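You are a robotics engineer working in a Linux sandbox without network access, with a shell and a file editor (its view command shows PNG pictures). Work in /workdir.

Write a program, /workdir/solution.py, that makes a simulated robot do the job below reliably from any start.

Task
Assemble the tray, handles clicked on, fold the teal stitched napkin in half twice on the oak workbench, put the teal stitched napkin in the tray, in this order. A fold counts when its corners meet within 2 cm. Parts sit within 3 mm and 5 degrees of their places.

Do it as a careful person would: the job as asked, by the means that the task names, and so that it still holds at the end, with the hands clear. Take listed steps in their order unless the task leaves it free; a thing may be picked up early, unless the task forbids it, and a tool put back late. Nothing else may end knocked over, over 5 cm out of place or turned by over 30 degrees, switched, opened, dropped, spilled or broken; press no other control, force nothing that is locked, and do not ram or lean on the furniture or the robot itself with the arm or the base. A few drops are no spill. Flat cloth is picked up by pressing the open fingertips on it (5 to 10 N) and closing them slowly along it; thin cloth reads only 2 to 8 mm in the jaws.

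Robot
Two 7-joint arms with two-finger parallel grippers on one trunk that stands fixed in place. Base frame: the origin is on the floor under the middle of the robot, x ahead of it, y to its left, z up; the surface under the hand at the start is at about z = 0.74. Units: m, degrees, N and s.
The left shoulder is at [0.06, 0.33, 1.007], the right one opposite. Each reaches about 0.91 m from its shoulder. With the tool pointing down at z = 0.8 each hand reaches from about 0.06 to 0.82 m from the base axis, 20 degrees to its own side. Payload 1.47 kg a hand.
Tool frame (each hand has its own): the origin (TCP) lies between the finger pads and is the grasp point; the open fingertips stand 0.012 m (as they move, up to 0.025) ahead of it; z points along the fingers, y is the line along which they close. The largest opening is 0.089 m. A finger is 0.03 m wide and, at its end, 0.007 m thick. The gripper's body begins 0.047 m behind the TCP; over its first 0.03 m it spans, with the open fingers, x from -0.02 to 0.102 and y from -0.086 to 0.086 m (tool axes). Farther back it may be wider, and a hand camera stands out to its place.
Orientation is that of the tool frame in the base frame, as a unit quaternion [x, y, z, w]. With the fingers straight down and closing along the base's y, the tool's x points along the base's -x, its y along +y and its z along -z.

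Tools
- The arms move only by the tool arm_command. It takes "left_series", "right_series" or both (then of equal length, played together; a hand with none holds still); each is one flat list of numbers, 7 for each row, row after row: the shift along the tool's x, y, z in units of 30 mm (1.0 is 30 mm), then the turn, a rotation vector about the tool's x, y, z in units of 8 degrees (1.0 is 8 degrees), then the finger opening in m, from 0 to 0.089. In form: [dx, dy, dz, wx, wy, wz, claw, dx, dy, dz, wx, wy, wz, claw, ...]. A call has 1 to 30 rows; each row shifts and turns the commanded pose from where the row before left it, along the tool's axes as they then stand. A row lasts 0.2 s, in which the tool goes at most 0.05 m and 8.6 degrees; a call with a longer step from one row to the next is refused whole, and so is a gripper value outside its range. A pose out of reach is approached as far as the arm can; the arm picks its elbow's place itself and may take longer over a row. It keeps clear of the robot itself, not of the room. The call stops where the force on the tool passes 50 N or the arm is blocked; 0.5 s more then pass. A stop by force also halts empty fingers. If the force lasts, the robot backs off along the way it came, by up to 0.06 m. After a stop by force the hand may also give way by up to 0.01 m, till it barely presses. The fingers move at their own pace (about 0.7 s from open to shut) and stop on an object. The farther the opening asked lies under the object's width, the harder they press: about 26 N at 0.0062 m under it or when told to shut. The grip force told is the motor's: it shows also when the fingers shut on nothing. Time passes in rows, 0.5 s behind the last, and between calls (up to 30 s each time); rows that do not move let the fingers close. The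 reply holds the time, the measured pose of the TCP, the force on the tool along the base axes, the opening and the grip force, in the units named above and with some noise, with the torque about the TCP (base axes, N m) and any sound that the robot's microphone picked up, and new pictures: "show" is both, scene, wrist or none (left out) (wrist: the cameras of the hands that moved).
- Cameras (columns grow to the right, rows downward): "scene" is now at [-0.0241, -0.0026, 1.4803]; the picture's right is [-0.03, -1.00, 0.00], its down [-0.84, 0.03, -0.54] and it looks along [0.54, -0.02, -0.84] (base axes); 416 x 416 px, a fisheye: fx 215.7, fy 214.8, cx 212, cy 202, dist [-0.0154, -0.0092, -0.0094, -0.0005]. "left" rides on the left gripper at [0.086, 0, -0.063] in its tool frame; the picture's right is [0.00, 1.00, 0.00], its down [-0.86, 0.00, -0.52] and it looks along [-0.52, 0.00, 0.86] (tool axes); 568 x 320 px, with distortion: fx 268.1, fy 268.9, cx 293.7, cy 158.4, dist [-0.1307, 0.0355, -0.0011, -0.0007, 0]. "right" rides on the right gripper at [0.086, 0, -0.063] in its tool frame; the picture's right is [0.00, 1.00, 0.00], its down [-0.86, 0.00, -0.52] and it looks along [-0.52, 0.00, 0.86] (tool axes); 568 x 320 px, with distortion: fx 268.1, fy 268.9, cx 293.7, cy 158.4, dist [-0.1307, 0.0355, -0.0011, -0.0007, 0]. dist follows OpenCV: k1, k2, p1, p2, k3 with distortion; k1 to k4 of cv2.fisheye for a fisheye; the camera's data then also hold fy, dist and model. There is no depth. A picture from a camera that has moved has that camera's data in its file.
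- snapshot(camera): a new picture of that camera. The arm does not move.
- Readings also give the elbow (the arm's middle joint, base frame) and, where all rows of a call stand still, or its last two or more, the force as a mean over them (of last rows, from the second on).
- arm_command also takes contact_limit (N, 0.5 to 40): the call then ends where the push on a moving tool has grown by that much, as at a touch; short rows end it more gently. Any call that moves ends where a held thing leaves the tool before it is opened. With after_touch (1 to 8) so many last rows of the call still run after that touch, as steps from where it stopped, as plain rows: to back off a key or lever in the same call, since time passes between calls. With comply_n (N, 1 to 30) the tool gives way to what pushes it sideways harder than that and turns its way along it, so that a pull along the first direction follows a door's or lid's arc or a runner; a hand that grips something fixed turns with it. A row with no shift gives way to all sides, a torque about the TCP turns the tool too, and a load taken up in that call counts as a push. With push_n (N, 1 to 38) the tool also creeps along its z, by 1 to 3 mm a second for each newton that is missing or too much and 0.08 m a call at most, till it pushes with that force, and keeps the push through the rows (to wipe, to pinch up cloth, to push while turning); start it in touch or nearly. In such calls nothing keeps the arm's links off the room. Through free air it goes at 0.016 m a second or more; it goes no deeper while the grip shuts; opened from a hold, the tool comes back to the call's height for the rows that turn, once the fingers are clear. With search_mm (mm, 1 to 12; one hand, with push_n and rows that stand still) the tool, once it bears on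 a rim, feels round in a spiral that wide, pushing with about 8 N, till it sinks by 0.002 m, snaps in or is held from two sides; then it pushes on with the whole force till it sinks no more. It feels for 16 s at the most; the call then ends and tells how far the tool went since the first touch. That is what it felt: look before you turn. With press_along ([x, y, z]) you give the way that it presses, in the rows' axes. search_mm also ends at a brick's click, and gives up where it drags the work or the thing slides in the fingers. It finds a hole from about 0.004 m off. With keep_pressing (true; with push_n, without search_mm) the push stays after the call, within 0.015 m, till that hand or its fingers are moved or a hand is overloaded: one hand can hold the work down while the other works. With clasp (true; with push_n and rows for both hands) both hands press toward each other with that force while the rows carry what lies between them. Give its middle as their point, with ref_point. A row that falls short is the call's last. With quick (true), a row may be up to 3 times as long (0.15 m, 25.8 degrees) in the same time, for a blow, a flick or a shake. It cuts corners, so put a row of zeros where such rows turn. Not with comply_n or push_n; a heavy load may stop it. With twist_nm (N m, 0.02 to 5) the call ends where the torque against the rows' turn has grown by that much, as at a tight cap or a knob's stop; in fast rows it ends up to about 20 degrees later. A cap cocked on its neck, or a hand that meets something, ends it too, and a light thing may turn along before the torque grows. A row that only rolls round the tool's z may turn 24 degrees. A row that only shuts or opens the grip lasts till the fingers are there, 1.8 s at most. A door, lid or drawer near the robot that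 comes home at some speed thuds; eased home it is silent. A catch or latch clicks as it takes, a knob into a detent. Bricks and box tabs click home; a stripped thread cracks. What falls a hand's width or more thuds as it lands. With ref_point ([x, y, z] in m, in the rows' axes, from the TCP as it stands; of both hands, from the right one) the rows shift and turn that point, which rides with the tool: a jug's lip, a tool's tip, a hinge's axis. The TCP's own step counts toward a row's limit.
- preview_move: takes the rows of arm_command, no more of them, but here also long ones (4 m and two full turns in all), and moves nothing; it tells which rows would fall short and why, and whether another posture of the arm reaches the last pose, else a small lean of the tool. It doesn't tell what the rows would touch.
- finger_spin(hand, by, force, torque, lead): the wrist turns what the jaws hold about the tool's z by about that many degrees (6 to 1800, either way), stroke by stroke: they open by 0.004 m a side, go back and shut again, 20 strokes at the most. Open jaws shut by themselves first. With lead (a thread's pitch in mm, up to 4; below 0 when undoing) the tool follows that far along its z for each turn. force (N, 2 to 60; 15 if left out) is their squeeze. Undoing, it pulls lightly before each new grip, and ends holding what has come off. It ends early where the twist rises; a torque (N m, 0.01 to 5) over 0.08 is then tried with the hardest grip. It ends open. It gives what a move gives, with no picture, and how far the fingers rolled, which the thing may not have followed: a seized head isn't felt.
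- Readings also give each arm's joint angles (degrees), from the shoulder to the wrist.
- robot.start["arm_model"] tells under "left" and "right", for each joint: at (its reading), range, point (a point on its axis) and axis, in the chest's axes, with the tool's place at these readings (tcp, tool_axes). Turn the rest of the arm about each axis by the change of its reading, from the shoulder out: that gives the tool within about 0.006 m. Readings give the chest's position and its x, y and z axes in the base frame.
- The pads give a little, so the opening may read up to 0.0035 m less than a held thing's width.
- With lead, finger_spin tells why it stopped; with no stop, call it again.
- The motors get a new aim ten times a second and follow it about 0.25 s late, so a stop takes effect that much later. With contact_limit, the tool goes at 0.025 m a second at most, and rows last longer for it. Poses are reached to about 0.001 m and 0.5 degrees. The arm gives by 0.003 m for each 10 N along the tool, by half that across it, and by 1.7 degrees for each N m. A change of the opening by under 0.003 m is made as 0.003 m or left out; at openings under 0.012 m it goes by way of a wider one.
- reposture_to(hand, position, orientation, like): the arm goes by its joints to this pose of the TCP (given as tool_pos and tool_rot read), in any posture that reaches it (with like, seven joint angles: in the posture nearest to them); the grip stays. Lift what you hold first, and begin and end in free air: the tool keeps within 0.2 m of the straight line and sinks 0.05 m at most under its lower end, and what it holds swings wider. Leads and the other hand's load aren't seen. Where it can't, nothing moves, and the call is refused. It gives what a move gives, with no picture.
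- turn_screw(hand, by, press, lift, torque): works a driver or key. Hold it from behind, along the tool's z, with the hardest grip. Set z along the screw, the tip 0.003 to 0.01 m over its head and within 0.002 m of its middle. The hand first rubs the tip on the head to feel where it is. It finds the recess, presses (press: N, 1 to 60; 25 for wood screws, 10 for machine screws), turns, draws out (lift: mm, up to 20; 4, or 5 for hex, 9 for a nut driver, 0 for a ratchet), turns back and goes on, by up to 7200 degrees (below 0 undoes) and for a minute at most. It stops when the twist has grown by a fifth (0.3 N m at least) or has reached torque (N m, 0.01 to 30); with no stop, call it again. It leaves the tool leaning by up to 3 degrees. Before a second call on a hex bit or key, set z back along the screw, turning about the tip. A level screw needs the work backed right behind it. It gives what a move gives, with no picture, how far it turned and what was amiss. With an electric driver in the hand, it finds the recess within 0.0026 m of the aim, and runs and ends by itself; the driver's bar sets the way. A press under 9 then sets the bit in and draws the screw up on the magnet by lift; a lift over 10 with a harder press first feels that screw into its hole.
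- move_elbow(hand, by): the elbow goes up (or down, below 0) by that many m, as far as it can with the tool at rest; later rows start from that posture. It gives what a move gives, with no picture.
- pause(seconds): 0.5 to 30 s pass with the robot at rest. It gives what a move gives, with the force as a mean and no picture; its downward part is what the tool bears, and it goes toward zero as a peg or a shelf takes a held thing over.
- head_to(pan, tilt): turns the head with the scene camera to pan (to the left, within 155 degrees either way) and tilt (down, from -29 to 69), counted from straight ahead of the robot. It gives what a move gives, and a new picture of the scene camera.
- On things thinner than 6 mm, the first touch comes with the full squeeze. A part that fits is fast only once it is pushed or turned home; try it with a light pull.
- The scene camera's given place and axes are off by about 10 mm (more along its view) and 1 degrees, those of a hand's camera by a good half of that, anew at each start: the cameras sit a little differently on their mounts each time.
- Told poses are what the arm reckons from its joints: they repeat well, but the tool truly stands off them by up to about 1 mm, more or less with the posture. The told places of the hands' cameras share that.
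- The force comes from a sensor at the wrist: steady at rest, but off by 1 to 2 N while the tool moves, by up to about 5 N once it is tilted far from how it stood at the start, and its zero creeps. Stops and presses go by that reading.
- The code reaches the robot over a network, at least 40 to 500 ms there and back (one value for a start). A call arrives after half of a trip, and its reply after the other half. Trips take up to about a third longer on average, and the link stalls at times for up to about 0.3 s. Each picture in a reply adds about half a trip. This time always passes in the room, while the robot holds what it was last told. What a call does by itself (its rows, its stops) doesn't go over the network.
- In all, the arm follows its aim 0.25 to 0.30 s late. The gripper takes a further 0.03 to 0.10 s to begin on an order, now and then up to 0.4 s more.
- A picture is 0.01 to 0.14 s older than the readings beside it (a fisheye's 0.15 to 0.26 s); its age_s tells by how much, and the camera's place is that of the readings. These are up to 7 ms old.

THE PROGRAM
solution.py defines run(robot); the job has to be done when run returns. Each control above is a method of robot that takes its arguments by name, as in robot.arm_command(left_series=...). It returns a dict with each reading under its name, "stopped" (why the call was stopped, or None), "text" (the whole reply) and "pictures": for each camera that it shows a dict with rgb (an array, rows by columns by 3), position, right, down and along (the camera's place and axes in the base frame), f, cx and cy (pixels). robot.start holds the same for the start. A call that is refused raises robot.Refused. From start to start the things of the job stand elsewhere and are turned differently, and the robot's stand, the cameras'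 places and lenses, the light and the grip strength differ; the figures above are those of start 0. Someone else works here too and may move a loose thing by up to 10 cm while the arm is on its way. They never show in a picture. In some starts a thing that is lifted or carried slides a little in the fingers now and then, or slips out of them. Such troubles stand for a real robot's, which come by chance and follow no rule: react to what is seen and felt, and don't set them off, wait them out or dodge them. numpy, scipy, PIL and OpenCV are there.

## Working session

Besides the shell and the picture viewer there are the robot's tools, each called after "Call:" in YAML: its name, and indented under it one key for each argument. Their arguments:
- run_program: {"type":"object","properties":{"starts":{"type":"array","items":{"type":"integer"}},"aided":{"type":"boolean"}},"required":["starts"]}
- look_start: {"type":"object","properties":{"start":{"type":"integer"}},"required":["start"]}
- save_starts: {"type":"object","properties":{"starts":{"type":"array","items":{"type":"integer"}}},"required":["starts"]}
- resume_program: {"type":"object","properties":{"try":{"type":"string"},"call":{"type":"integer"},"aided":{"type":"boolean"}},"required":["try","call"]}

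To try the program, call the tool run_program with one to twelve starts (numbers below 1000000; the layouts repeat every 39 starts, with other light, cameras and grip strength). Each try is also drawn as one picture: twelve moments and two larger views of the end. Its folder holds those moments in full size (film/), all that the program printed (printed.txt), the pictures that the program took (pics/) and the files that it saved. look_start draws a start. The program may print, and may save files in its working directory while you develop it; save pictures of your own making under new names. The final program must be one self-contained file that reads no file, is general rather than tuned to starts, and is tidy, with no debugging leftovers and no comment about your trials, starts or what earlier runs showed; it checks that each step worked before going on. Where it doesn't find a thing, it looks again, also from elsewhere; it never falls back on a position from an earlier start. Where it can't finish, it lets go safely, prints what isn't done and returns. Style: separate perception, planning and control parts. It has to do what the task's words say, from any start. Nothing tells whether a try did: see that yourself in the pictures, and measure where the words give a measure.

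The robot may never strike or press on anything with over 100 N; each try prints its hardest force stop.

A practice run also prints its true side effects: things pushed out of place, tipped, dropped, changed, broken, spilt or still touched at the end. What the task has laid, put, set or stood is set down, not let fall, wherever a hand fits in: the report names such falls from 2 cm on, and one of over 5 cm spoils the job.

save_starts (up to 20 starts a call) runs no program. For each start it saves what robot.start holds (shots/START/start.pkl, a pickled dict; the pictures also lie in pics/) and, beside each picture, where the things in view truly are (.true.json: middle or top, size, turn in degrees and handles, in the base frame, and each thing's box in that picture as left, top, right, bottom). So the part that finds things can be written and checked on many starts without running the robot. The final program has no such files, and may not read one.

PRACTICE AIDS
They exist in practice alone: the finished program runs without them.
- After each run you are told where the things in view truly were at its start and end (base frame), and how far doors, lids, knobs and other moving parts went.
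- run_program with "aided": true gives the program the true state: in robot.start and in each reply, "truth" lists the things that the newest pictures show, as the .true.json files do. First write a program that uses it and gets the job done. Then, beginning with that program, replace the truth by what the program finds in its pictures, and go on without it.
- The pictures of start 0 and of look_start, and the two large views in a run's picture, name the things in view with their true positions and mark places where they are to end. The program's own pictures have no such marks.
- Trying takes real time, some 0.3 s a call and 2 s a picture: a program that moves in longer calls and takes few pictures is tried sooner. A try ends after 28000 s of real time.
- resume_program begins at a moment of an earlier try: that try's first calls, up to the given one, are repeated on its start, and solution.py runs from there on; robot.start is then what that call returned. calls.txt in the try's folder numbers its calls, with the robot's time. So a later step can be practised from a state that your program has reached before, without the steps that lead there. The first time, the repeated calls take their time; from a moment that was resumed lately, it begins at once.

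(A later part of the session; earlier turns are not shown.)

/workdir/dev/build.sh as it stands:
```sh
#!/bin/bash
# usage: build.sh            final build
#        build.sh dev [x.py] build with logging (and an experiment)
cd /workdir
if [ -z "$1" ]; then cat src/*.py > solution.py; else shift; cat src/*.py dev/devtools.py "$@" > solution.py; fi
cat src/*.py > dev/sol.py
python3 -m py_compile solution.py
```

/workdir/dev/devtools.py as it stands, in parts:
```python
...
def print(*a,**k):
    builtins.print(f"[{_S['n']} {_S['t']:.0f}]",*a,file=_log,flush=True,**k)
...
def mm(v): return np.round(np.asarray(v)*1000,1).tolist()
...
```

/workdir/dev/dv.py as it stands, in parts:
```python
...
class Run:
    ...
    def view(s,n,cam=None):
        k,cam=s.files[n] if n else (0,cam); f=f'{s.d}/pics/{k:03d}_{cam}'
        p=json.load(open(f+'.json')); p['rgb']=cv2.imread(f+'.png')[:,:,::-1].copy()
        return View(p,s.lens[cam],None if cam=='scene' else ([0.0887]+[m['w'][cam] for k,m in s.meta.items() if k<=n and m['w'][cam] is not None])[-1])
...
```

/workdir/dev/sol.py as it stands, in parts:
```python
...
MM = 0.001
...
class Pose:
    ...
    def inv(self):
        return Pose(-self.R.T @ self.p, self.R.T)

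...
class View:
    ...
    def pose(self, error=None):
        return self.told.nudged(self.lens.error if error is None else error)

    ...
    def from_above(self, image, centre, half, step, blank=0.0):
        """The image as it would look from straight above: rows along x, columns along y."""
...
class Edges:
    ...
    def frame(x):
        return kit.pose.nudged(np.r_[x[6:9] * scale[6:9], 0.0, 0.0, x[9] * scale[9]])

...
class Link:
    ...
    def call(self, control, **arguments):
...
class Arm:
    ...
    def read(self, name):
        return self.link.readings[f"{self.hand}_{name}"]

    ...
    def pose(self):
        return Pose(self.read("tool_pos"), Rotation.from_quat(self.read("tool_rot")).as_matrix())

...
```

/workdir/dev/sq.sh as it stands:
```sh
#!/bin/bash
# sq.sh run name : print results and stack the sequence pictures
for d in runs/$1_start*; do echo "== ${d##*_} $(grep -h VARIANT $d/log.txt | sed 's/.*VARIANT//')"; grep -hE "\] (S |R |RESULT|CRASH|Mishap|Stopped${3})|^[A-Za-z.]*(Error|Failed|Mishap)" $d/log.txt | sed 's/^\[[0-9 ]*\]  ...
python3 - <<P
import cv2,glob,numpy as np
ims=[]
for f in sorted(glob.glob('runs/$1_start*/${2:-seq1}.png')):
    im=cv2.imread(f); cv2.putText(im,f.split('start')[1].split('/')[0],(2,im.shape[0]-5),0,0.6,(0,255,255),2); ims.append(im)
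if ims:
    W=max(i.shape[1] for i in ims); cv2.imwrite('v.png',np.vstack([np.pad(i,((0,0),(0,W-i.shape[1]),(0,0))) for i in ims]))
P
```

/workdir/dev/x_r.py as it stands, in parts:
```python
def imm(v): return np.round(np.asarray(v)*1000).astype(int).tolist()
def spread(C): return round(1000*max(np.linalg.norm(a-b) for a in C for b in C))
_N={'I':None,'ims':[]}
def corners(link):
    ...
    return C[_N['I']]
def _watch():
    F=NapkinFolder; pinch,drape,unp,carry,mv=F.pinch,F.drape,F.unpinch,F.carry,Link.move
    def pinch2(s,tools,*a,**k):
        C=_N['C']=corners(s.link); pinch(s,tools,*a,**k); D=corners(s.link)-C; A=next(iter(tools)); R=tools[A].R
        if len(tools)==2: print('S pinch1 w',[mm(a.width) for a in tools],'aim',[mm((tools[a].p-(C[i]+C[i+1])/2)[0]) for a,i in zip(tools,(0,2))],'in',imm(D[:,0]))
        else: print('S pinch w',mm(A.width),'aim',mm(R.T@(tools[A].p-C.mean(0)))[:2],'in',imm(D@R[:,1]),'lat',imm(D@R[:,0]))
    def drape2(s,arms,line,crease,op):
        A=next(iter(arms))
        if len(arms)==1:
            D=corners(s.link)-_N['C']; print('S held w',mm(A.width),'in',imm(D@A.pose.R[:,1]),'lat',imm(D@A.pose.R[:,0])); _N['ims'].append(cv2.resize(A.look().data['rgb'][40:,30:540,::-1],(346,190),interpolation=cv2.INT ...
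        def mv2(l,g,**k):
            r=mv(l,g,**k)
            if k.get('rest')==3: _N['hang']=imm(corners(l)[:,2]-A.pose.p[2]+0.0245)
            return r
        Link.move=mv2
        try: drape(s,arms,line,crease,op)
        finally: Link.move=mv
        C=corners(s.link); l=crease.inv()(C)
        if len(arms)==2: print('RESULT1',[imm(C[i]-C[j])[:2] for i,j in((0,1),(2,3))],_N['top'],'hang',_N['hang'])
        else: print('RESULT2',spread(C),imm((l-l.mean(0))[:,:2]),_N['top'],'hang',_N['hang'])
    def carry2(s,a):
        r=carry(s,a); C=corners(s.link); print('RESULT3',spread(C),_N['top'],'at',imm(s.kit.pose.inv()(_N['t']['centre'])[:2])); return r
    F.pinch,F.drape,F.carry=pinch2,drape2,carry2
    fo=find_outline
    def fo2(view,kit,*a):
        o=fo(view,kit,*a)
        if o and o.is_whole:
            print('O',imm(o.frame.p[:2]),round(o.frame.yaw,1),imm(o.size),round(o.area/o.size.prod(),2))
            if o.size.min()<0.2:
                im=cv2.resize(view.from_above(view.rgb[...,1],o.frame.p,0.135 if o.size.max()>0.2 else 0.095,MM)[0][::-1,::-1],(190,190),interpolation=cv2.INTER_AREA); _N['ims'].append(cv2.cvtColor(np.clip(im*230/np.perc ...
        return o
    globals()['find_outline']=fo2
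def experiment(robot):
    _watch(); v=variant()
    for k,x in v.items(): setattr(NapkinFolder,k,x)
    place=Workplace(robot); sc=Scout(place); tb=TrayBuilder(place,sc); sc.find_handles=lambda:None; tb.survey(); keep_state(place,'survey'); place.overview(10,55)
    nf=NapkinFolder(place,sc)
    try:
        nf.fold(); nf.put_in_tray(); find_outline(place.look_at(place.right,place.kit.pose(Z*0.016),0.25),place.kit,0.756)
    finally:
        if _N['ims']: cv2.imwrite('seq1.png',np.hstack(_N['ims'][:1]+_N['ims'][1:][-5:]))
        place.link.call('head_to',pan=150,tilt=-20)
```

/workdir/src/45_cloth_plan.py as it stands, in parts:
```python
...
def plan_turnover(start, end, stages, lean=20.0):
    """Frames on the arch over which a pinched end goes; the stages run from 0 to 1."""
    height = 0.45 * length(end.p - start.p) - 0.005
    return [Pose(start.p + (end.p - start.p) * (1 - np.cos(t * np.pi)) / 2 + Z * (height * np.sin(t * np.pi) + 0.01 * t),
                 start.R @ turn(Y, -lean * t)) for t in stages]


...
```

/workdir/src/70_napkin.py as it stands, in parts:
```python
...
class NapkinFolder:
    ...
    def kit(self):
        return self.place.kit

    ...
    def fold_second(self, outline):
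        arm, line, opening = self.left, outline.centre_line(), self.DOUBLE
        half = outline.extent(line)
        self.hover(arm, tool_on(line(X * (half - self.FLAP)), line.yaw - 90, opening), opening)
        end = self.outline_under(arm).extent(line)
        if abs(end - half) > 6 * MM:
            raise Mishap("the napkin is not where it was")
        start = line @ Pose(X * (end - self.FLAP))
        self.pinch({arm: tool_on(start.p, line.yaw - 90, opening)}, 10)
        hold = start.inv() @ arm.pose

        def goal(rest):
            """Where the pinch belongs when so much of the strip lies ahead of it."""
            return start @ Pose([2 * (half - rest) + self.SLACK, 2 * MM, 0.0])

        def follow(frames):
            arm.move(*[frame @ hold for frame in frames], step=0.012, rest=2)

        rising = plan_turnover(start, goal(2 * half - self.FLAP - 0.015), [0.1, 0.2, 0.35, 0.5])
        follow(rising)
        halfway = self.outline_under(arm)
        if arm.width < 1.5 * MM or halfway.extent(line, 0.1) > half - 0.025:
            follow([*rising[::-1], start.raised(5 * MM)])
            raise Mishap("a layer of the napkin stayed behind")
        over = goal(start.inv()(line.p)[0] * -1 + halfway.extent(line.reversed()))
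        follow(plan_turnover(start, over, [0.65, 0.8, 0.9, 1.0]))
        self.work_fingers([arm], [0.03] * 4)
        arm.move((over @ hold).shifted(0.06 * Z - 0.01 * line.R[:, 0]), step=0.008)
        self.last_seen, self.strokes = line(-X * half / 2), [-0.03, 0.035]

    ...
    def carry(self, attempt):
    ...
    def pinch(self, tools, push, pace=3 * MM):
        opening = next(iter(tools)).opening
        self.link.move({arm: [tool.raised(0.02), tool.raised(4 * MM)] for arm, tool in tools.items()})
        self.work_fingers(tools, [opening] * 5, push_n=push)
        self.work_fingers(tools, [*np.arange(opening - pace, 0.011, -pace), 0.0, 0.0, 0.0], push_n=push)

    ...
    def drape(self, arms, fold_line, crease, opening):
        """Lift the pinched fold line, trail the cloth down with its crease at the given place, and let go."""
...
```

```bash
cd /workdir && sed -i 's/over = goal(start.inv()(line.p)\[0\] \* -1 + halfway/over = goal(end - self.FLAP + halfway/' src/70_napkin.py && sed -i 's/height = 0.45 \* length(end.p - start.p) - 0.005/height = 0.45 * length(end.p - start.p)/' src/45_cloth_plan.py && python3 - <<'E'
s=open('dev/x_r.py').read()
a=s.index('def _watch'); b=s.index('def experiment')
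s=s[:a]+'''def _watch():
    F=NapkinFolder; pinch,drape,carry,f2,st=F.pinch,F.drape,F.carry,F.fold_second,F.stroke
    def state(s):
        C=corners(s.link); return f"{spread(C)} {imm(C-C[2:].mean(0))} z{_N['top']}"
    def pinch2(s,tools,*a,**k):
        C=corners(s.link); pinch(s,tools,*a,**k); A=next(iter(tools))
        if len(tools)==2: _N['p']=f"w {[mm(a.width) for a in tools]} aim {[mm((tools[a].p-(C[i]+C[i+1])/2)[0]) for a,i in zip(tools,(0,2))]}"
        else: _N['p']=f"w {mm(A.width)} aim {imm(tools[A].p-C[:2].mean(0))[:2]}"
    def drape2(s,arms,*a):
        drape(s,arms,*a); C=corners(s.link); print('RESULT1',[imm(C[i]-C[j])[:2] for i,j in((0,1),(2,3))],_N['p'])
    def f22(s,o): f2(s,o); print('S hem',_N['p'])
    def st2(s,o,*a): st(s,o,*a); print('RESULT2',state(s))
    def carry2(s,a):
        r=carry(s,a); print('RESULT3',state(s),'at',imm(s.kit.pose.inv()(_N['t']['centre'])[:2]),_N['p'][:6]); return r
    F.pinch,F.drape,F.carry,F.fold_second,F.stroke=pinch2,drape2,carry2,f22,st2
    fo=find_outline
    def fo2(view,kit,*a):
        o=fo(view,kit,*a)
        if o and o.is_whole:
            print('O',imm(o.frame.p[:2]),round(o.frame.yaw,1),imm(o.size),round(o.area/o.size.prod(),2))
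            if o.size.max()<0.2:
                im=cv2.resize(view.from_above(view.rgb[...,1],o.frame.p,0.09,MM)[0][::-1,::-1],(160,160),interpolation=cv2.INTER_AREA); _N['ims'].append(cv2.cvtColor(np.clip(im*230/np.percentile(im,95),0,255).astype(np.uint8),cv2.COLOR_GRAY2BGR))
        return o
    globals()['find_outline']=fo2
'''+s[b:]
s=s.replace("np.hstack(_N['ims'][:1]+_N['ims'][1:][-5:])","np.hstack(_N['ims'][:2]+_N['ims'][2:][-5:])").replace("        place.link.call('head_to',pan=150,tilt=-20)\n","")
open('dev/x_r.py','w').write(s)
E
dev/build.sh dev dev/x_r.py; : > dev/queue.txt
```

```text
(no output)
```

Call:
run_program:
  starts: [0,1,2,3,7,11,12,21,22,24]
  aided: true

```text
start 0: the program ran to its end; ended at 212 s after 107 calls; force stops 0; side effects: none; picture: runs/051_start0/film.png
truly, at the start (base frame, m): notched tray side middle [0.588, -0.17, 0.767], turned 0.0 degrees; plain tray side middle [0.588, -0.216, 0.763], turned 0.0 degrees; notched tray side middle [0.588, -0.262, 0.767], turned 0.0 degrees; plain tray side middle [0.588, -0.308, 0.763], turned 0.0 degrees; brass handle middle [0.738, -0.337, 0.744], turned -130.0 degrees; brass handle middle [0.463, -0.348, 0.748], turned -152.0 degrees; teal stitched napkin middle [0.542, 0.271, 0.741], its own corners [[0.634, 0.118, 0.741], [0.694, 0.354, 0.742], [0.456, 0.418, 0.741], [0.395, 0.182, 0.743]], 100% lying open; oak workbench top [0.598, -0.34, 0.74], turned -90.0 degrees; tray top [0.588, -0.025, 0.754], turned -90.0 degrees; tray parts board middle [0.588, -0.16, 0.751], turned -90.0 degrees; napkin tray middle [0.588, -0.025, 0.75], turned -90.0 degrees
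truly, at the end (base frame, m): notched tray side middle [0.588, -0.17, 0.767], turned 0.0 degrees; plain tray side middle [0.588, -0.216, 0.763], turned 0.0 degrees; notched tray side middle [0.588, -0.262, 0.767], turned 0.0 degrees; plain tray side middle [0.588, -0.308, 0.763], turned 0.0 degrees; brass handle middle [0.738, -0.337, 0.744], turned -130.0 degrees; brass handle middle [0.463, -0.348, 0.748], turned -152.0 degrees; teal stitched napkin middle [0.575, -0.016, 0.765], its own corners [[0.537, -0.088, 0.757], [0.534, -0.077, 0.775], [0.538, -0.087, 0.768], [0.538, -0.088, 0.765]], 17% lying open; oak workbench top [0.598, -0.34, 0.74], turned -90.0 degrees; tray top [0.588, -0.025, 0.754], turned -90.0 degrees; napkin tray middle [0.588, -0.025, 0.75], turned -90.0 degrees; tray parts board middle [0.588, -0.16, 0.751], turned -90.0 degrees

start 1: the program ran to its end; ended at 208 s after 101 calls; force stops 0; side effects: none; picture: runs/051_start1/film.png
truly, at the start (base frame, m): notched tray side middle [0.588, -0.17, 0.767], turned 0.0 degrees; plain tray side middle [0.588, -0.216, 0.763], turned 0.0 degrees; notched tray side middle [0.588, -0.262, 0.767], turned 0.0 degrees; plain tray side middle [0.588, -0.308, 0.763], turned 0.0 degrees; brass handle middle [0.636, -0.119, 0.758], turned -125.0 degrees; brass handle middle [0.58, -0.384, 0.75], turned 47.0 degrees; teal stitched napkin middle [0.62, 0.289, 0.741], its own corners [[0.699, 0.128, 0.741], [0.779, 0.359, 0.742], [0.547, 0.443, 0.741], [0.467, 0.212, 0.743]], 100% lying open; oak workbench top [0.598, -0.34, 0.74], turned -90.0 degrees; tray top [0.588, -0.025, 0.754], turned -90.0 degrees; napkin tray middle [0.588, -0.025, 0.75], turned -90.0 degrees
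truly, at the end (base frame, m): notched tray side middle [0.588, -0.17, 0.767], turned 0.0 degrees; plain tray side middle [0.588, -0.216, 0.763], turned 0.0 degrees; notched tray side middle [0.588, -0.262, 0.767], turned 0.0 degrees; plain tray side middle [0.588, -0.308, 0.763], turned 0.0 degrees; brass handle middle [0.637, -0.119, 0.758], turned -125.0 degrees; brass handle middle [0.58, -0.384, 0.75], turned 47.0 degrees; teal stitched napkin middle [0.59, -0.027, 0.761], its own corners [[0.538, -0.094, 0.755], [0.543, -0.064, 0.781], [0.537, -0.087, 0.763], [0.536, -0.09, 0.76]], 22% lying open; oak workbench top [0.598, -0.34, 0.74], turned -90.0 degrees; tray top [0.588, -0.025, 0.754], turned -90.0 degrees; napkin tray middle [0.588, -0.025, 0.75], turned -90.0 degrees; tray parts board middle [0.588, -0.16, 0.751], turned -90.0 degrees

start 2: the program ran to its end; ended at 204 s after 103 calls; force stops 0; side effects: none; picture: runs/051_start2/film.png
truly, at the start (base frame, m): notched tray side middle [0.638, -0.27, 0.767], turned 0.0 degrees; plain tray side middle [0.638, -0.316, 0.763], turned 0.0 degrees; notched tray side middle [0.638, -0.362, 0.767], turned 0.0 degrees; plain tray side middle [0.638, -0.408, 0.763], turned 0.0 degrees; brass handle middle [0.73, -0.445, 0.75], turned 35.0 degrees; brass handle middle [0.558, -0.462, 0.75], turned 84.0 degrees; teal stitched napkin middle [0.661, 0.178, 0.741], its own corners [[0.826, 0.109, 0.741], [0.735, 0.335, 0.742], [0.505, 0.246, 0.741], [0.596, 0.019, 0.743]], 100% lying open; oak workbench top [0.648, -0.44, 0.74], turned -90.0 degrees; tray top [0.638, -0.125, 0.754], turned -90.0 degrees; napkin tray middle [0.638, -0.125, 0.75], turned -90.0 degrees
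truly, at the end (base frame, m): notched tray side middle [0.638, -0.27, 0.767], turned 0.0 degrees; plain tray side middle [0.638, -0.316, 0.763], turned 0.0 degrees; notched tray side middle [0.638, -0.362, 0.767], turned 0.0 degrees; plain tray side middle [0.638, -0.408, 0.763], turned 0.0 degrees; brass handle middle [0.558, -0.462, 0.75], turned 84.0 degrees; teal stitched napkin middle [0.62, -0.107, 0.766], its own corners [[0.559, -0.158, 0.772], [0.565, -0.155, 0.787], [0.565, -0.166, 0.781], [0.569, -0.165, 0.779]], 17% lying open; oak workbench top [0.648, -0.44, 0.74], turned -90.0 degrees; tray top [0.638, -0.125, 0.754], turned -90.0 degrees; napkin tray middle [0.638, -0.125, 0.75], turned -90.0 degrees; tray parts board middle [0.638, -0.26, 0.751], turned -90.0 degrees

start 3: the program ran to its end; ended at 205 s after 101 calls; force stops 0; side effects: none; picture: runs/051_start3/film.png
truly, at the start (base frame, m): notched tray side middle [0.688, -0.22, 0.767], turned 0.0 degrees; plain tray side middle [0.688, -0.266, 0.763], turned 0.0 degrees; notched tray side middle [0.688, -0.312, 0.767], turned 0.0 degrees; plain tray side middle [0.688, -0.358, 0.763], turned 0.0 degrees; brass handle middle [0.72, -0.547, 0.744], turned -5.0 degrees; teal stitched napkin middle [0.707, 0.209, 0.741], its own corners [[0.837, 0.085, 0.741], [0.833, 0.329, 0.742], [0.586, 0.328, 0.741], [0.59, 0.084, 0.743]], 100% lying open; oak workbench top [0.698, -0.39, 0.74], turned -90.0 degrees; tray top [0.688, -0.075, 0.754], turned -90.0 degrees; napkin tray middle [0.688, -0.075, 0.75], turned -90.0 degrees
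truly, at the end (base frame, m): notched tray side middle [0.688, -0.22, 0.767], turned 0.0 degrees; plain tray side middle [0.688, -0.266, 0.763], turned 0.0 degrees; notched tray side middle [0.688, -0.312, 0.767], turned 0.0 degrees; plain tray side middle [0.688, -0.358, 0.763], turned 0.0 degrees; brass handle middle [0.701, -0.386, 0.75], turned -5.0 degrees; teal stitched napkin middle [0.68, -0.067, 0.762], its own corners [[0.632, -0.132, 0.755], [0.634, -0.127, 0.769], [0.633, -0.135, 0.762], [0.64, -0.133, 0.76]], 22% lying open; oak workbench top [0.698, -0.39, 0.74], turned -90.0 degrees; tray top [0.688, -0.075, 0.754], turned -90.0 degrees; napkin tray middle [0.688, -0.075, 0.75], turned -90.0 degrees; tray parts board middle [0.688, -0.21, 0.751], turned -90.0 degrees

start 7: the program ran to its end; ended at 198 s after 101 calls; force stops 0; side effects: none; picture: runs/051_start7/film.png
truly, at the start (base frame, m): notched tray side middle [0.588, -0.22, 0.767], turned 0.0 degrees; plain tray side middle [0.588, -0.266, 0.763], turned 0.0 degrees; notched tray side middle [0.588, -0.312, 0.767], turned 0.0 degrees; plain tray side middle [0.588, -0.358, 0.763], turned 0.0 degrees; brass handle middle [0.609, -0.177, 0.757], turned -108.0 degrees; brass handle middle [0.479, -0.405, 0.75], turned -11.0 degrees; teal stitched napkin middle [0.559, 0.209, 0.741], its own corners [[0.667, 0.066, 0.741], [0.703, 0.308, 0.742], [0.459, 0.346, 0.741], [0.424, 0.104, 0.743]], 100% lying open; oak workbench top [0.598, -0.39, 0.74], turned -90.0 degrees; tray top [0.588, -0.075, 0.754], turned -90.0 degrees; tray parts board middle [0.588, -0.21, 0.751], turned -90.0 degrees; napkin tray middle [0.588, -0.075, 0.75], turned -90.0 degrees
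truly, at the end (base frame, m): notched tray side middle [0.588, -0.22, 0.767], turned 0.0 degrees; plain tray side middle [0.588, -0.266, 0.763], turned 0.0 degrees; notched tray side middle [0.588, -0.312, 0.767], turned 0.0 degrees; plain tray side middle [0.588, -0.358, 0.763], turned 0.0 degrees; brass handle middle [0.609, -0.177, 0.757], turned -108.0 degrees; brass handle middle [0.479, -0.405, 0.75], turned -11.0 degrees; teal stitched napkin middle [0.568, -0.058, 0.765], its own corners [[0.532, -0.129, 0.76], [0.528, -0.124, 0.78], [0.529, -0.132, 0.771], [0.534, -0.129, 0.769]], 17% lying open; oak workbench top [0.598, -0.39, 0.74], turned -90.0 degrees; tray top [0.588, -0.075, 0.754], turned -90.0 degrees; napkin tray middle [0.588, -0.075, 0.75], turned -90.0 degrees; tray parts board middle [0.588, -0.21, 0.751], turned -90.0 degrees; reel stand leaflet middle [0.856, 0.73, 1.133], turned -90.0 degrees

start 11: the program ran to its end; ended at 212 s after 108 calls; force stops 0; side effects: none; picture: runs/051_start11/film.png
truly, at the start (base frame, m): notched tray side middle [0.638, -0.12, 0.767], turned 0.0 degrees; plain tray side middle [0.638, -0.166, 0.763], turned 0.0 degrees; notched tray side middle [0.638, -0.212, 0.767], turned 0.0 degrees; plain tray side middle [0.638, -0.258, 0.763], turned 0.0 degrees; brass handle middle [0.76, -0.385, 0.744], turned 28.0 degrees; brass handle middle [0.546, -0.341, 0.75], turned -95.0 degrees; teal stitched napkin middle [0.658, 0.313, 0.741], its own corners [[0.801, 0.205, 0.741], [0.768, 0.447, 0.742], [0.523, 0.416, 0.741], [0.556, 0.175, 0.743]], 100% lying open; oak workbench top [0.648, -0.29, 0.74], turned -90.0 degrees; tray top [0.638, 0.025, 0.754], turned -90.0 degrees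; napkin tray middle [0.638, 0.025, 0.75], turned -90.0 degrees
truly, at the end (base frame, m): notched tray side middle [0.638, -0.12, 0.767], turned 0.0 degrees; plain tray side middle [0.638, -0.166, 0.763], turned 0.0 degrees; notched tray side middle [0.638, -0.212, 0.767], turned 0.0 degrees; plain tray side middle [0.638, -0.258, 0.763], turned 0.0 degrees; brass handle middle [0.546, -0.341, 0.75], turned -95.0 degrees; teal stitched napkin middle [0.403, 0.32, 0.746], its own corners [[0.33, 0.213, 0.741], [0.412, 0.408, 0.74], [0.415, 0.418, 0.74], [0.327, 0.222, 0.744]], 41% lying open; oak workbench top [0.648, -0.29, 0.74], turned -90.0 degrees; tray top [0.638, 0.025, 0.754], turned -90.0 degrees

start 12: the program ran to its end; ended at 215 s after 105 calls; force stops 0; side effects: none; picture: runs/051_start12/film.png
truly, at the start (base frame, m): notched tray side middle [0.688, -0.27, 0.767], turned 0.0 degrees; plain tray side middle [0.688, -0.316, 0.763], turned 0.0 degrees; notched tray side middle [0.688, -0.362, 0.767], turned 0.0 degrees; plain tray side middle [0.688, -0.408, 0.763], turned 0.0 degrees; brass handle middle [0.745, -0.5, 0.75], turned -105.0 degrees; brass handle middle [0.567, -0.49, 0.748], turned 24.0 degrees; teal stitched napkin middle [0.642, 0.208, 0.741], its own corners [[0.715, 0.045, 0.741], [0.803, 0.273, 0.742], [0.574, 0.364, 0.741], [0.486, 0.137, 0.743]], 100% lying open; oak workbench top [0.698, -0.44, 0.74], turned -90.0 degrees; tray top [0.688, -0.125, 0.754], turned -90.0 degrees
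truly, at the end (base frame, m): notched tray side middle [0.688, -0.27, 0.767], turned 0.0 degrees; plain tray side middle [0.688, -0.316, 0.763], turned 0.0 degrees; notched tray side middle [0.688, -0.362, 0.767], turned 0.0 degrees; plain tray side middle [0.688, -0.408, 0.763], turned 0.0 degrees; brass handle middle [0.745, -0.5, 0.75], turned -105.0 degrees; brass handle middle [0.567, -0.49, 0.748], turned 24.0 degrees; teal stitched napkin middle [0.685, -0.127, 0.763], its own corners [[0.625, -0.179, 0.755], [0.631, -0.18, 0.77], [0.626, -0.184, 0.761], [0.627, -0.178, 0.764]], 21% lying open; oak workbench top [0.698, -0.44, 0.74], turned -90.0 degrees; tray top [0.688, -0.125, 0.754], turned -90.0 degrees; napkin tray middle [0.688, -0.125, 0.75], turned -90.0 degrees; tray parts board middle [0.688, -0.26, 0.751], turned -90.0 degrees

start 21: the program ran to its end; ended at 216 s after 105 calls; force stops 0; side effects: none; picture: runs/051_start21/film.png
truly, at the start (base frame, m): notched tray side middle [0.688, -0.17, 0.767], turned 0.0 degrees; plain tray side middle [0.688, -0.216, 0.763], turned 0.0 degrees; notched tray side middle [0.688, -0.262, 0.767], turned 0.0 degrees; plain tray side middle [0.688, -0.308, 0.763], turned 0.0 degrees; brass handle middle [0.732, -0.42, 0.749], turned -106.0 degrees; brass handle middle [0.591, -0.423, 0.748], turned 76.0 degrees; teal stitched napkin middle [0.736, 0.253, 0.741], its own corners [[0.879, 0.145, 0.741], [0.846, 0.387, 0.742], [0.601, 0.356, 0.741], [0.634, 0.114, 0.743]], 100% lying open; oak workbench top [0.698, -0.34, 0.74], turned -90.0 degrees; tray top [0.688, -0.025, 0.754], turned -90.0 degrees; napkin tray middle [0.688, -0.025, 0.75], turned -90.0 degrees
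truly, at the end (base frame, m): notched tray side middle [0.688, -0.17, 0.767], turned 0.0 degrees; plain tray side middle [0.688, -0.216, 0.763], turned 0.0 degrees; notched tray side middle [0.688, -0.262, 0.767], turned 0.0 degrees; plain tray side middle [0.688, -0.308, 0.763], turned 0.0 degrees; brass handle middle [0.732, -0.42, 0.749], turned -106.0 degrees; brass handle middle [0.591, -0.423, 0.748], turned 76.0 degrees; teal stitched napkin middle [0.674, -0.013, 0.765], its own corners [[0.637, -0.084, 0.761], [0.63, -0.073, 0.78], [0.632, -0.082, 0.774], [0.635, -0.081, 0.772]], 17% lying open; oak workbench top [0.698, -0.34, 0.74], turned -90.0 degrees; tray top [0.688, -0.025, 0.754], turned -90.0 degrees; napkin tray middle [0.688, -0.025, 0.75], turned -90.0 degrees; tray parts board middle [0.688, -0.16, 0.751], turned -90.0 degrees

start 22: the program ran to its end; ended at 214 s after 101 calls; force stops 0; side effects: none; picture: runs/051_start22/film.png
truly, at the start (base frame, m): notched tray side middle [0.588, -0.32, 0.767], turned 0.0 degrees; plain tray side middle [0.588, -0.366, 0.763], turned 0.0 degrees; notched tray side middle [0.588, -0.412, 0.767], turned 0.0 degrees; plain tray side middle [0.588, -0.458, 0.763], turned 0.0 degrees; brass handle middle [0.666, -0.487, 0.75], turned -1.0 degrees; brass handle middle [0.491, -0.508, 0.75], turned -82.0 degrees; teal stitched napkin middle [0.551, 0.112, 0.741], its own corners [[0.685, -0.008, 0.741], [0.673, 0.236, 0.742], [0.426, 0.227, 0.741], [0.438, -0.017, 0.743]], 100% lying open; oak workbench top [0.598, -0.49, 0.74], turned -90.0 degrees; tray top [0.588, -0.175, 0.754], turned -90.0 degrees; napkin tray middle [0.588, -0.175, 0.75], turned -90.0 degrees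; tray parts board middle [0.588, -0.31, 0.751], turned -90.0 degrees
truly, at the end (base frame, m): notched tray side middle [0.588, -0.32, 0.767], turned 0.0 degrees; plain tray side middle [0.588, -0.366, 0.763], turned 0.0 degrees; notched tray side middle [0.588, -0.412, 0.767], turned 0.0 degrees; plain tray side middle [0.588, -0.458, 0.763], turned 0.0 degrees; brass handle middle [0.491, -0.508, 0.75], turned -82.0 degrees; teal stitched napkin middle [0.572, -0.162, 0.766], its own corners [[0.528, -0.226, 0.775], [0.525, -0.22, 0.786], [0.523, -0.228, 0.78], [0.525, -0.219, 0.781]], 18% lying open; oak workbench top [0.598, -0.49, 0.74], turned -90.0 degrees; tray top [0.588, -0.175, 0.754], turned -90.0 degrees; napkin tray middle [0.588, -0.175, 0.75], turned -90.0 degrees; tray parts board middle [0.588, -0.31, 0.751], turned -90.0 degrees; reel stand leaflet middle [0.856, 0.63, 1.133], turned -90.0 degrees; sample book leaflet middle [0.856, 0.63, 0.833], turned -90.0 degrees

start 24: the program ran to its end; ended at 222 s after 105 calls; force stops 0; side effects: none; picture: runs/051_start24/film.png
truly, at the start (base frame, m): notched tray side middle [0.688, -0.12, 0.767], turned 0.0 degrees; plain tray side middle [0.688, -0.166, 0.763], turned 0.0 degrees; notched tray side middle [0.688, -0.212, 0.767], turned 0.0 degrees; plain tray side middle [0.688, -0.258, 0.763], turned 0.0 degrees; brass handle middle [0.737, -0.443, 0.744], turned -126.0 degrees; brass handle middle [0.594, -0.145, 0.75], turned -5.0 degrees; teal stitched napkin middle [0.624, 0.328, 0.741], its own corners [[0.778, 0.239, 0.741], [0.718, 0.475, 0.742], [0.478, 0.415, 0.741], [0.539, 0.179, 0.743]], 100% lying open; oak workbench top [0.698, -0.29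, 0.74], turned -90.0 degrees; tray top [0.688, 0.025, 0.754], turned -90.0 degrees; napkin tray middle [0.688, 0.025, 0.75], turned -90.0 degrees
truly, at the end (base frame, m): notched tray side middle [0.688, -0.12, 0.767], turned 0.0 degrees; plain tray side middle [0.688, -0.166, 0.763], turned 0.0 degrees; notched tray side middle [0.688, -0.212, 0.767], turned 0.0 degrees; plain tray side middle [0.688, -0.258, 0.763], turned 0.0 degrees; brass handle middle [0.737, -0.443, 0.744], turned -126.0 degrees; brass handle middle [0.594, -0.145, 0.75], turned -5.0 degrees; teal stitched napkin middle [0.684, 0.031, 0.761], its own corners [[0.639, -0.027, 0.755], [0.63, -0.03, 0.758], [0.632, -0.038, 0.755], [0.634, -0.023, 0.757]], 26% lying open; oak workbench top [0.698, -0.29, 0.74], turned -90.0 degrees; tray top [0.688, 0.025, 0.754], turned -90.0 degrees; napkin tray middle [0.688, 0.025, 0.75], turned -90.0 degrees; tray parts board middle [0.688, -0.11, 0.751], turned -90.0 degrees
```

```bash
cd /workdir && dev/sq.sh 051 seq1
```

```text
== start0  
R1 [[2,1],[-1,1]] w [2.0,2.0] aim [-0.6,-3.6]
hem w 8.4 aim [63,-28]
R2 15 [[4,10,8],[5,3,2],[-1,-1,-1],[1,1,2]] z17
R2 15 [[3,10,9],[5,2,2],[-1,-1,-1],[1,1,2]] z16
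R3 21 [[-4,11,14],[0,1,7],[-1,0,-4],[0,0,4]] z48 at [-13,7] w 5.5 
== start1  
R1 [[2,0],[-1,0]] w [1.7,1.7] aim [-0.3,-3.2]
hem w 8.1 aim [63,-28]
R2 40 [[3,35,15],[4,4,4],[0,-1,-1],[0,1,2]] z44
R2 30 [[3,25,14],[3,2,4],[0,-1,-1],[0,1,2]] z18
R3 40 [[6,28,23],[0,5,5],[1,-2,-3],[-1,2,2]] z41 at [1,-3] w 6.4 
== start11  
R1 [[2,0],[-1,0]] w [2.0,2.0] aim [-0.2,-4.5]
Mishap: a layer of the napkin stayed behind.
Mishap: a layer of the napkin stayed behind.
Mishap: a layer of the napkin stayed behind.
Mishap: a layer of the napkin stayed behind.
CRASH Traceback (most recent call last):
== start12  
R1 [[5,1],[-2,0]] w [1.9,1.9] aim [-0.4,-4.3]
hem w 5.1 aim [62,-28]
R2 9 [[5,1,5],[2,-6,1],[0,-1,-1],[0,1,1]] z17
R2 9 [[6,-2,6],[3,-7,1],[0,0,-1],[0,0,1]] z16
R3 16 [[5,-2,10],[0,-6,1],[-1,-1,-5],[1,1,4]] z39 at [-1,-1] w 6.1 
== start2  
R1 [[4,1],[-1,0]] w [2.1,1.7] aim [-0.3,-3.6]
hem w 5.3 aim [61,-27]
R2 14 [[3,10,8],[2,2,3],[1,-1,-1],[-1,1,2]] z20
R2 14 [[2,10,8],[2,0,2],[1,-2,-1],[-1,1,2]] z16
R3 16 [[1,7,11],[1,-5,5],[-5,4,-4],[5,-4,3]] z51 at [-18,18] w 6.3 
== start21  
R1 [[1,1],[-2,0]] w [3.2,2.0] aim [-0.6,-3.2]
hem w 7.6 aim [64,-27]
R2 14 [[-1,11,7],[0,3,3],[0,-1,-1],[0,1,2]] z20
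R2 14 [[-2,10,7],[1,1,3],[-1,-1,-1],[1,1,2]] z15
R3 23 [[-6,10,14],[-4,1,8],[1,-2,-5],[-1,2,6]] z46 at [-15,12] w 6.0 
== start22  
R1 [[4,1],[-2,0]] w [2.1,2.7] aim [-0.3,-3.3]
hem w 3.2 aim [63,-28]
R2 13 [[3,6,10],[3,-4,1],[1,-1,-1],[-1,1,1]] z19
R2 14 [[3,3,11],[3,-7,1],[1,-1,-1],[0,1,1]] z16
R3 13 [[-1,3,8],[-3,-6,2],[2,-4,-3],[-1,4,3]] z48 at [-16,14] w 5.3 
== start24  
R1 [[4,0],[-2,1]] w [1.6,3.2] aim [0.4,-4.6]
hem w 2.3 aim [61,-29]
R2 14 [[3,8,5],[2,-5,0],[2,-3,-1],[-2,3,1]] z23
R2 16 [[-2,-8,5],[-1,-13,-1],[2,-3,-1],[-2,3,0]] z20
R3 15 [[-7,-5,2],[-5,-13,-1],[2,-2,-1],[-3,2,1]] z33 at [-3,7] w 5.2 
== start3  
R1 [[2,0],[-1,-1]] w [3.5,1.5] aim [-0.6,-4.4]
hem w 7.3 aim [61,-29]
R2 10 [[5,6,4],[5,-2,1],[1,-2,-1],[-1,2,2]] z19
R2 10 [[3,5,4],[5,-4,1],[1,-2,-1],[-1,2,2]] z16
R3 15 [[-2,6,11],[-3,-3,4],[-4,1,-3],[4,-1,2]] z38 at [-8,7] w 6.5 
== start7  
R1 [[4,1],[-1,0]] w [1.5,2.4] aim [-0.7,-5.6]
hem w 8.0 aim [61,-30]
R2 14 [[6,4,11],[1,-1,3],[0,0,-1],[0,0,2]] z19
R2 14 [[4,4,11],[0,-2,3],[0,-1,-1],[0,1,2]] z16
R3 21 [[-5,5,16],[-4,-3,7],[-1,0,-4],[1,0,5]] z47 at [-18,16] w 4.1 
```

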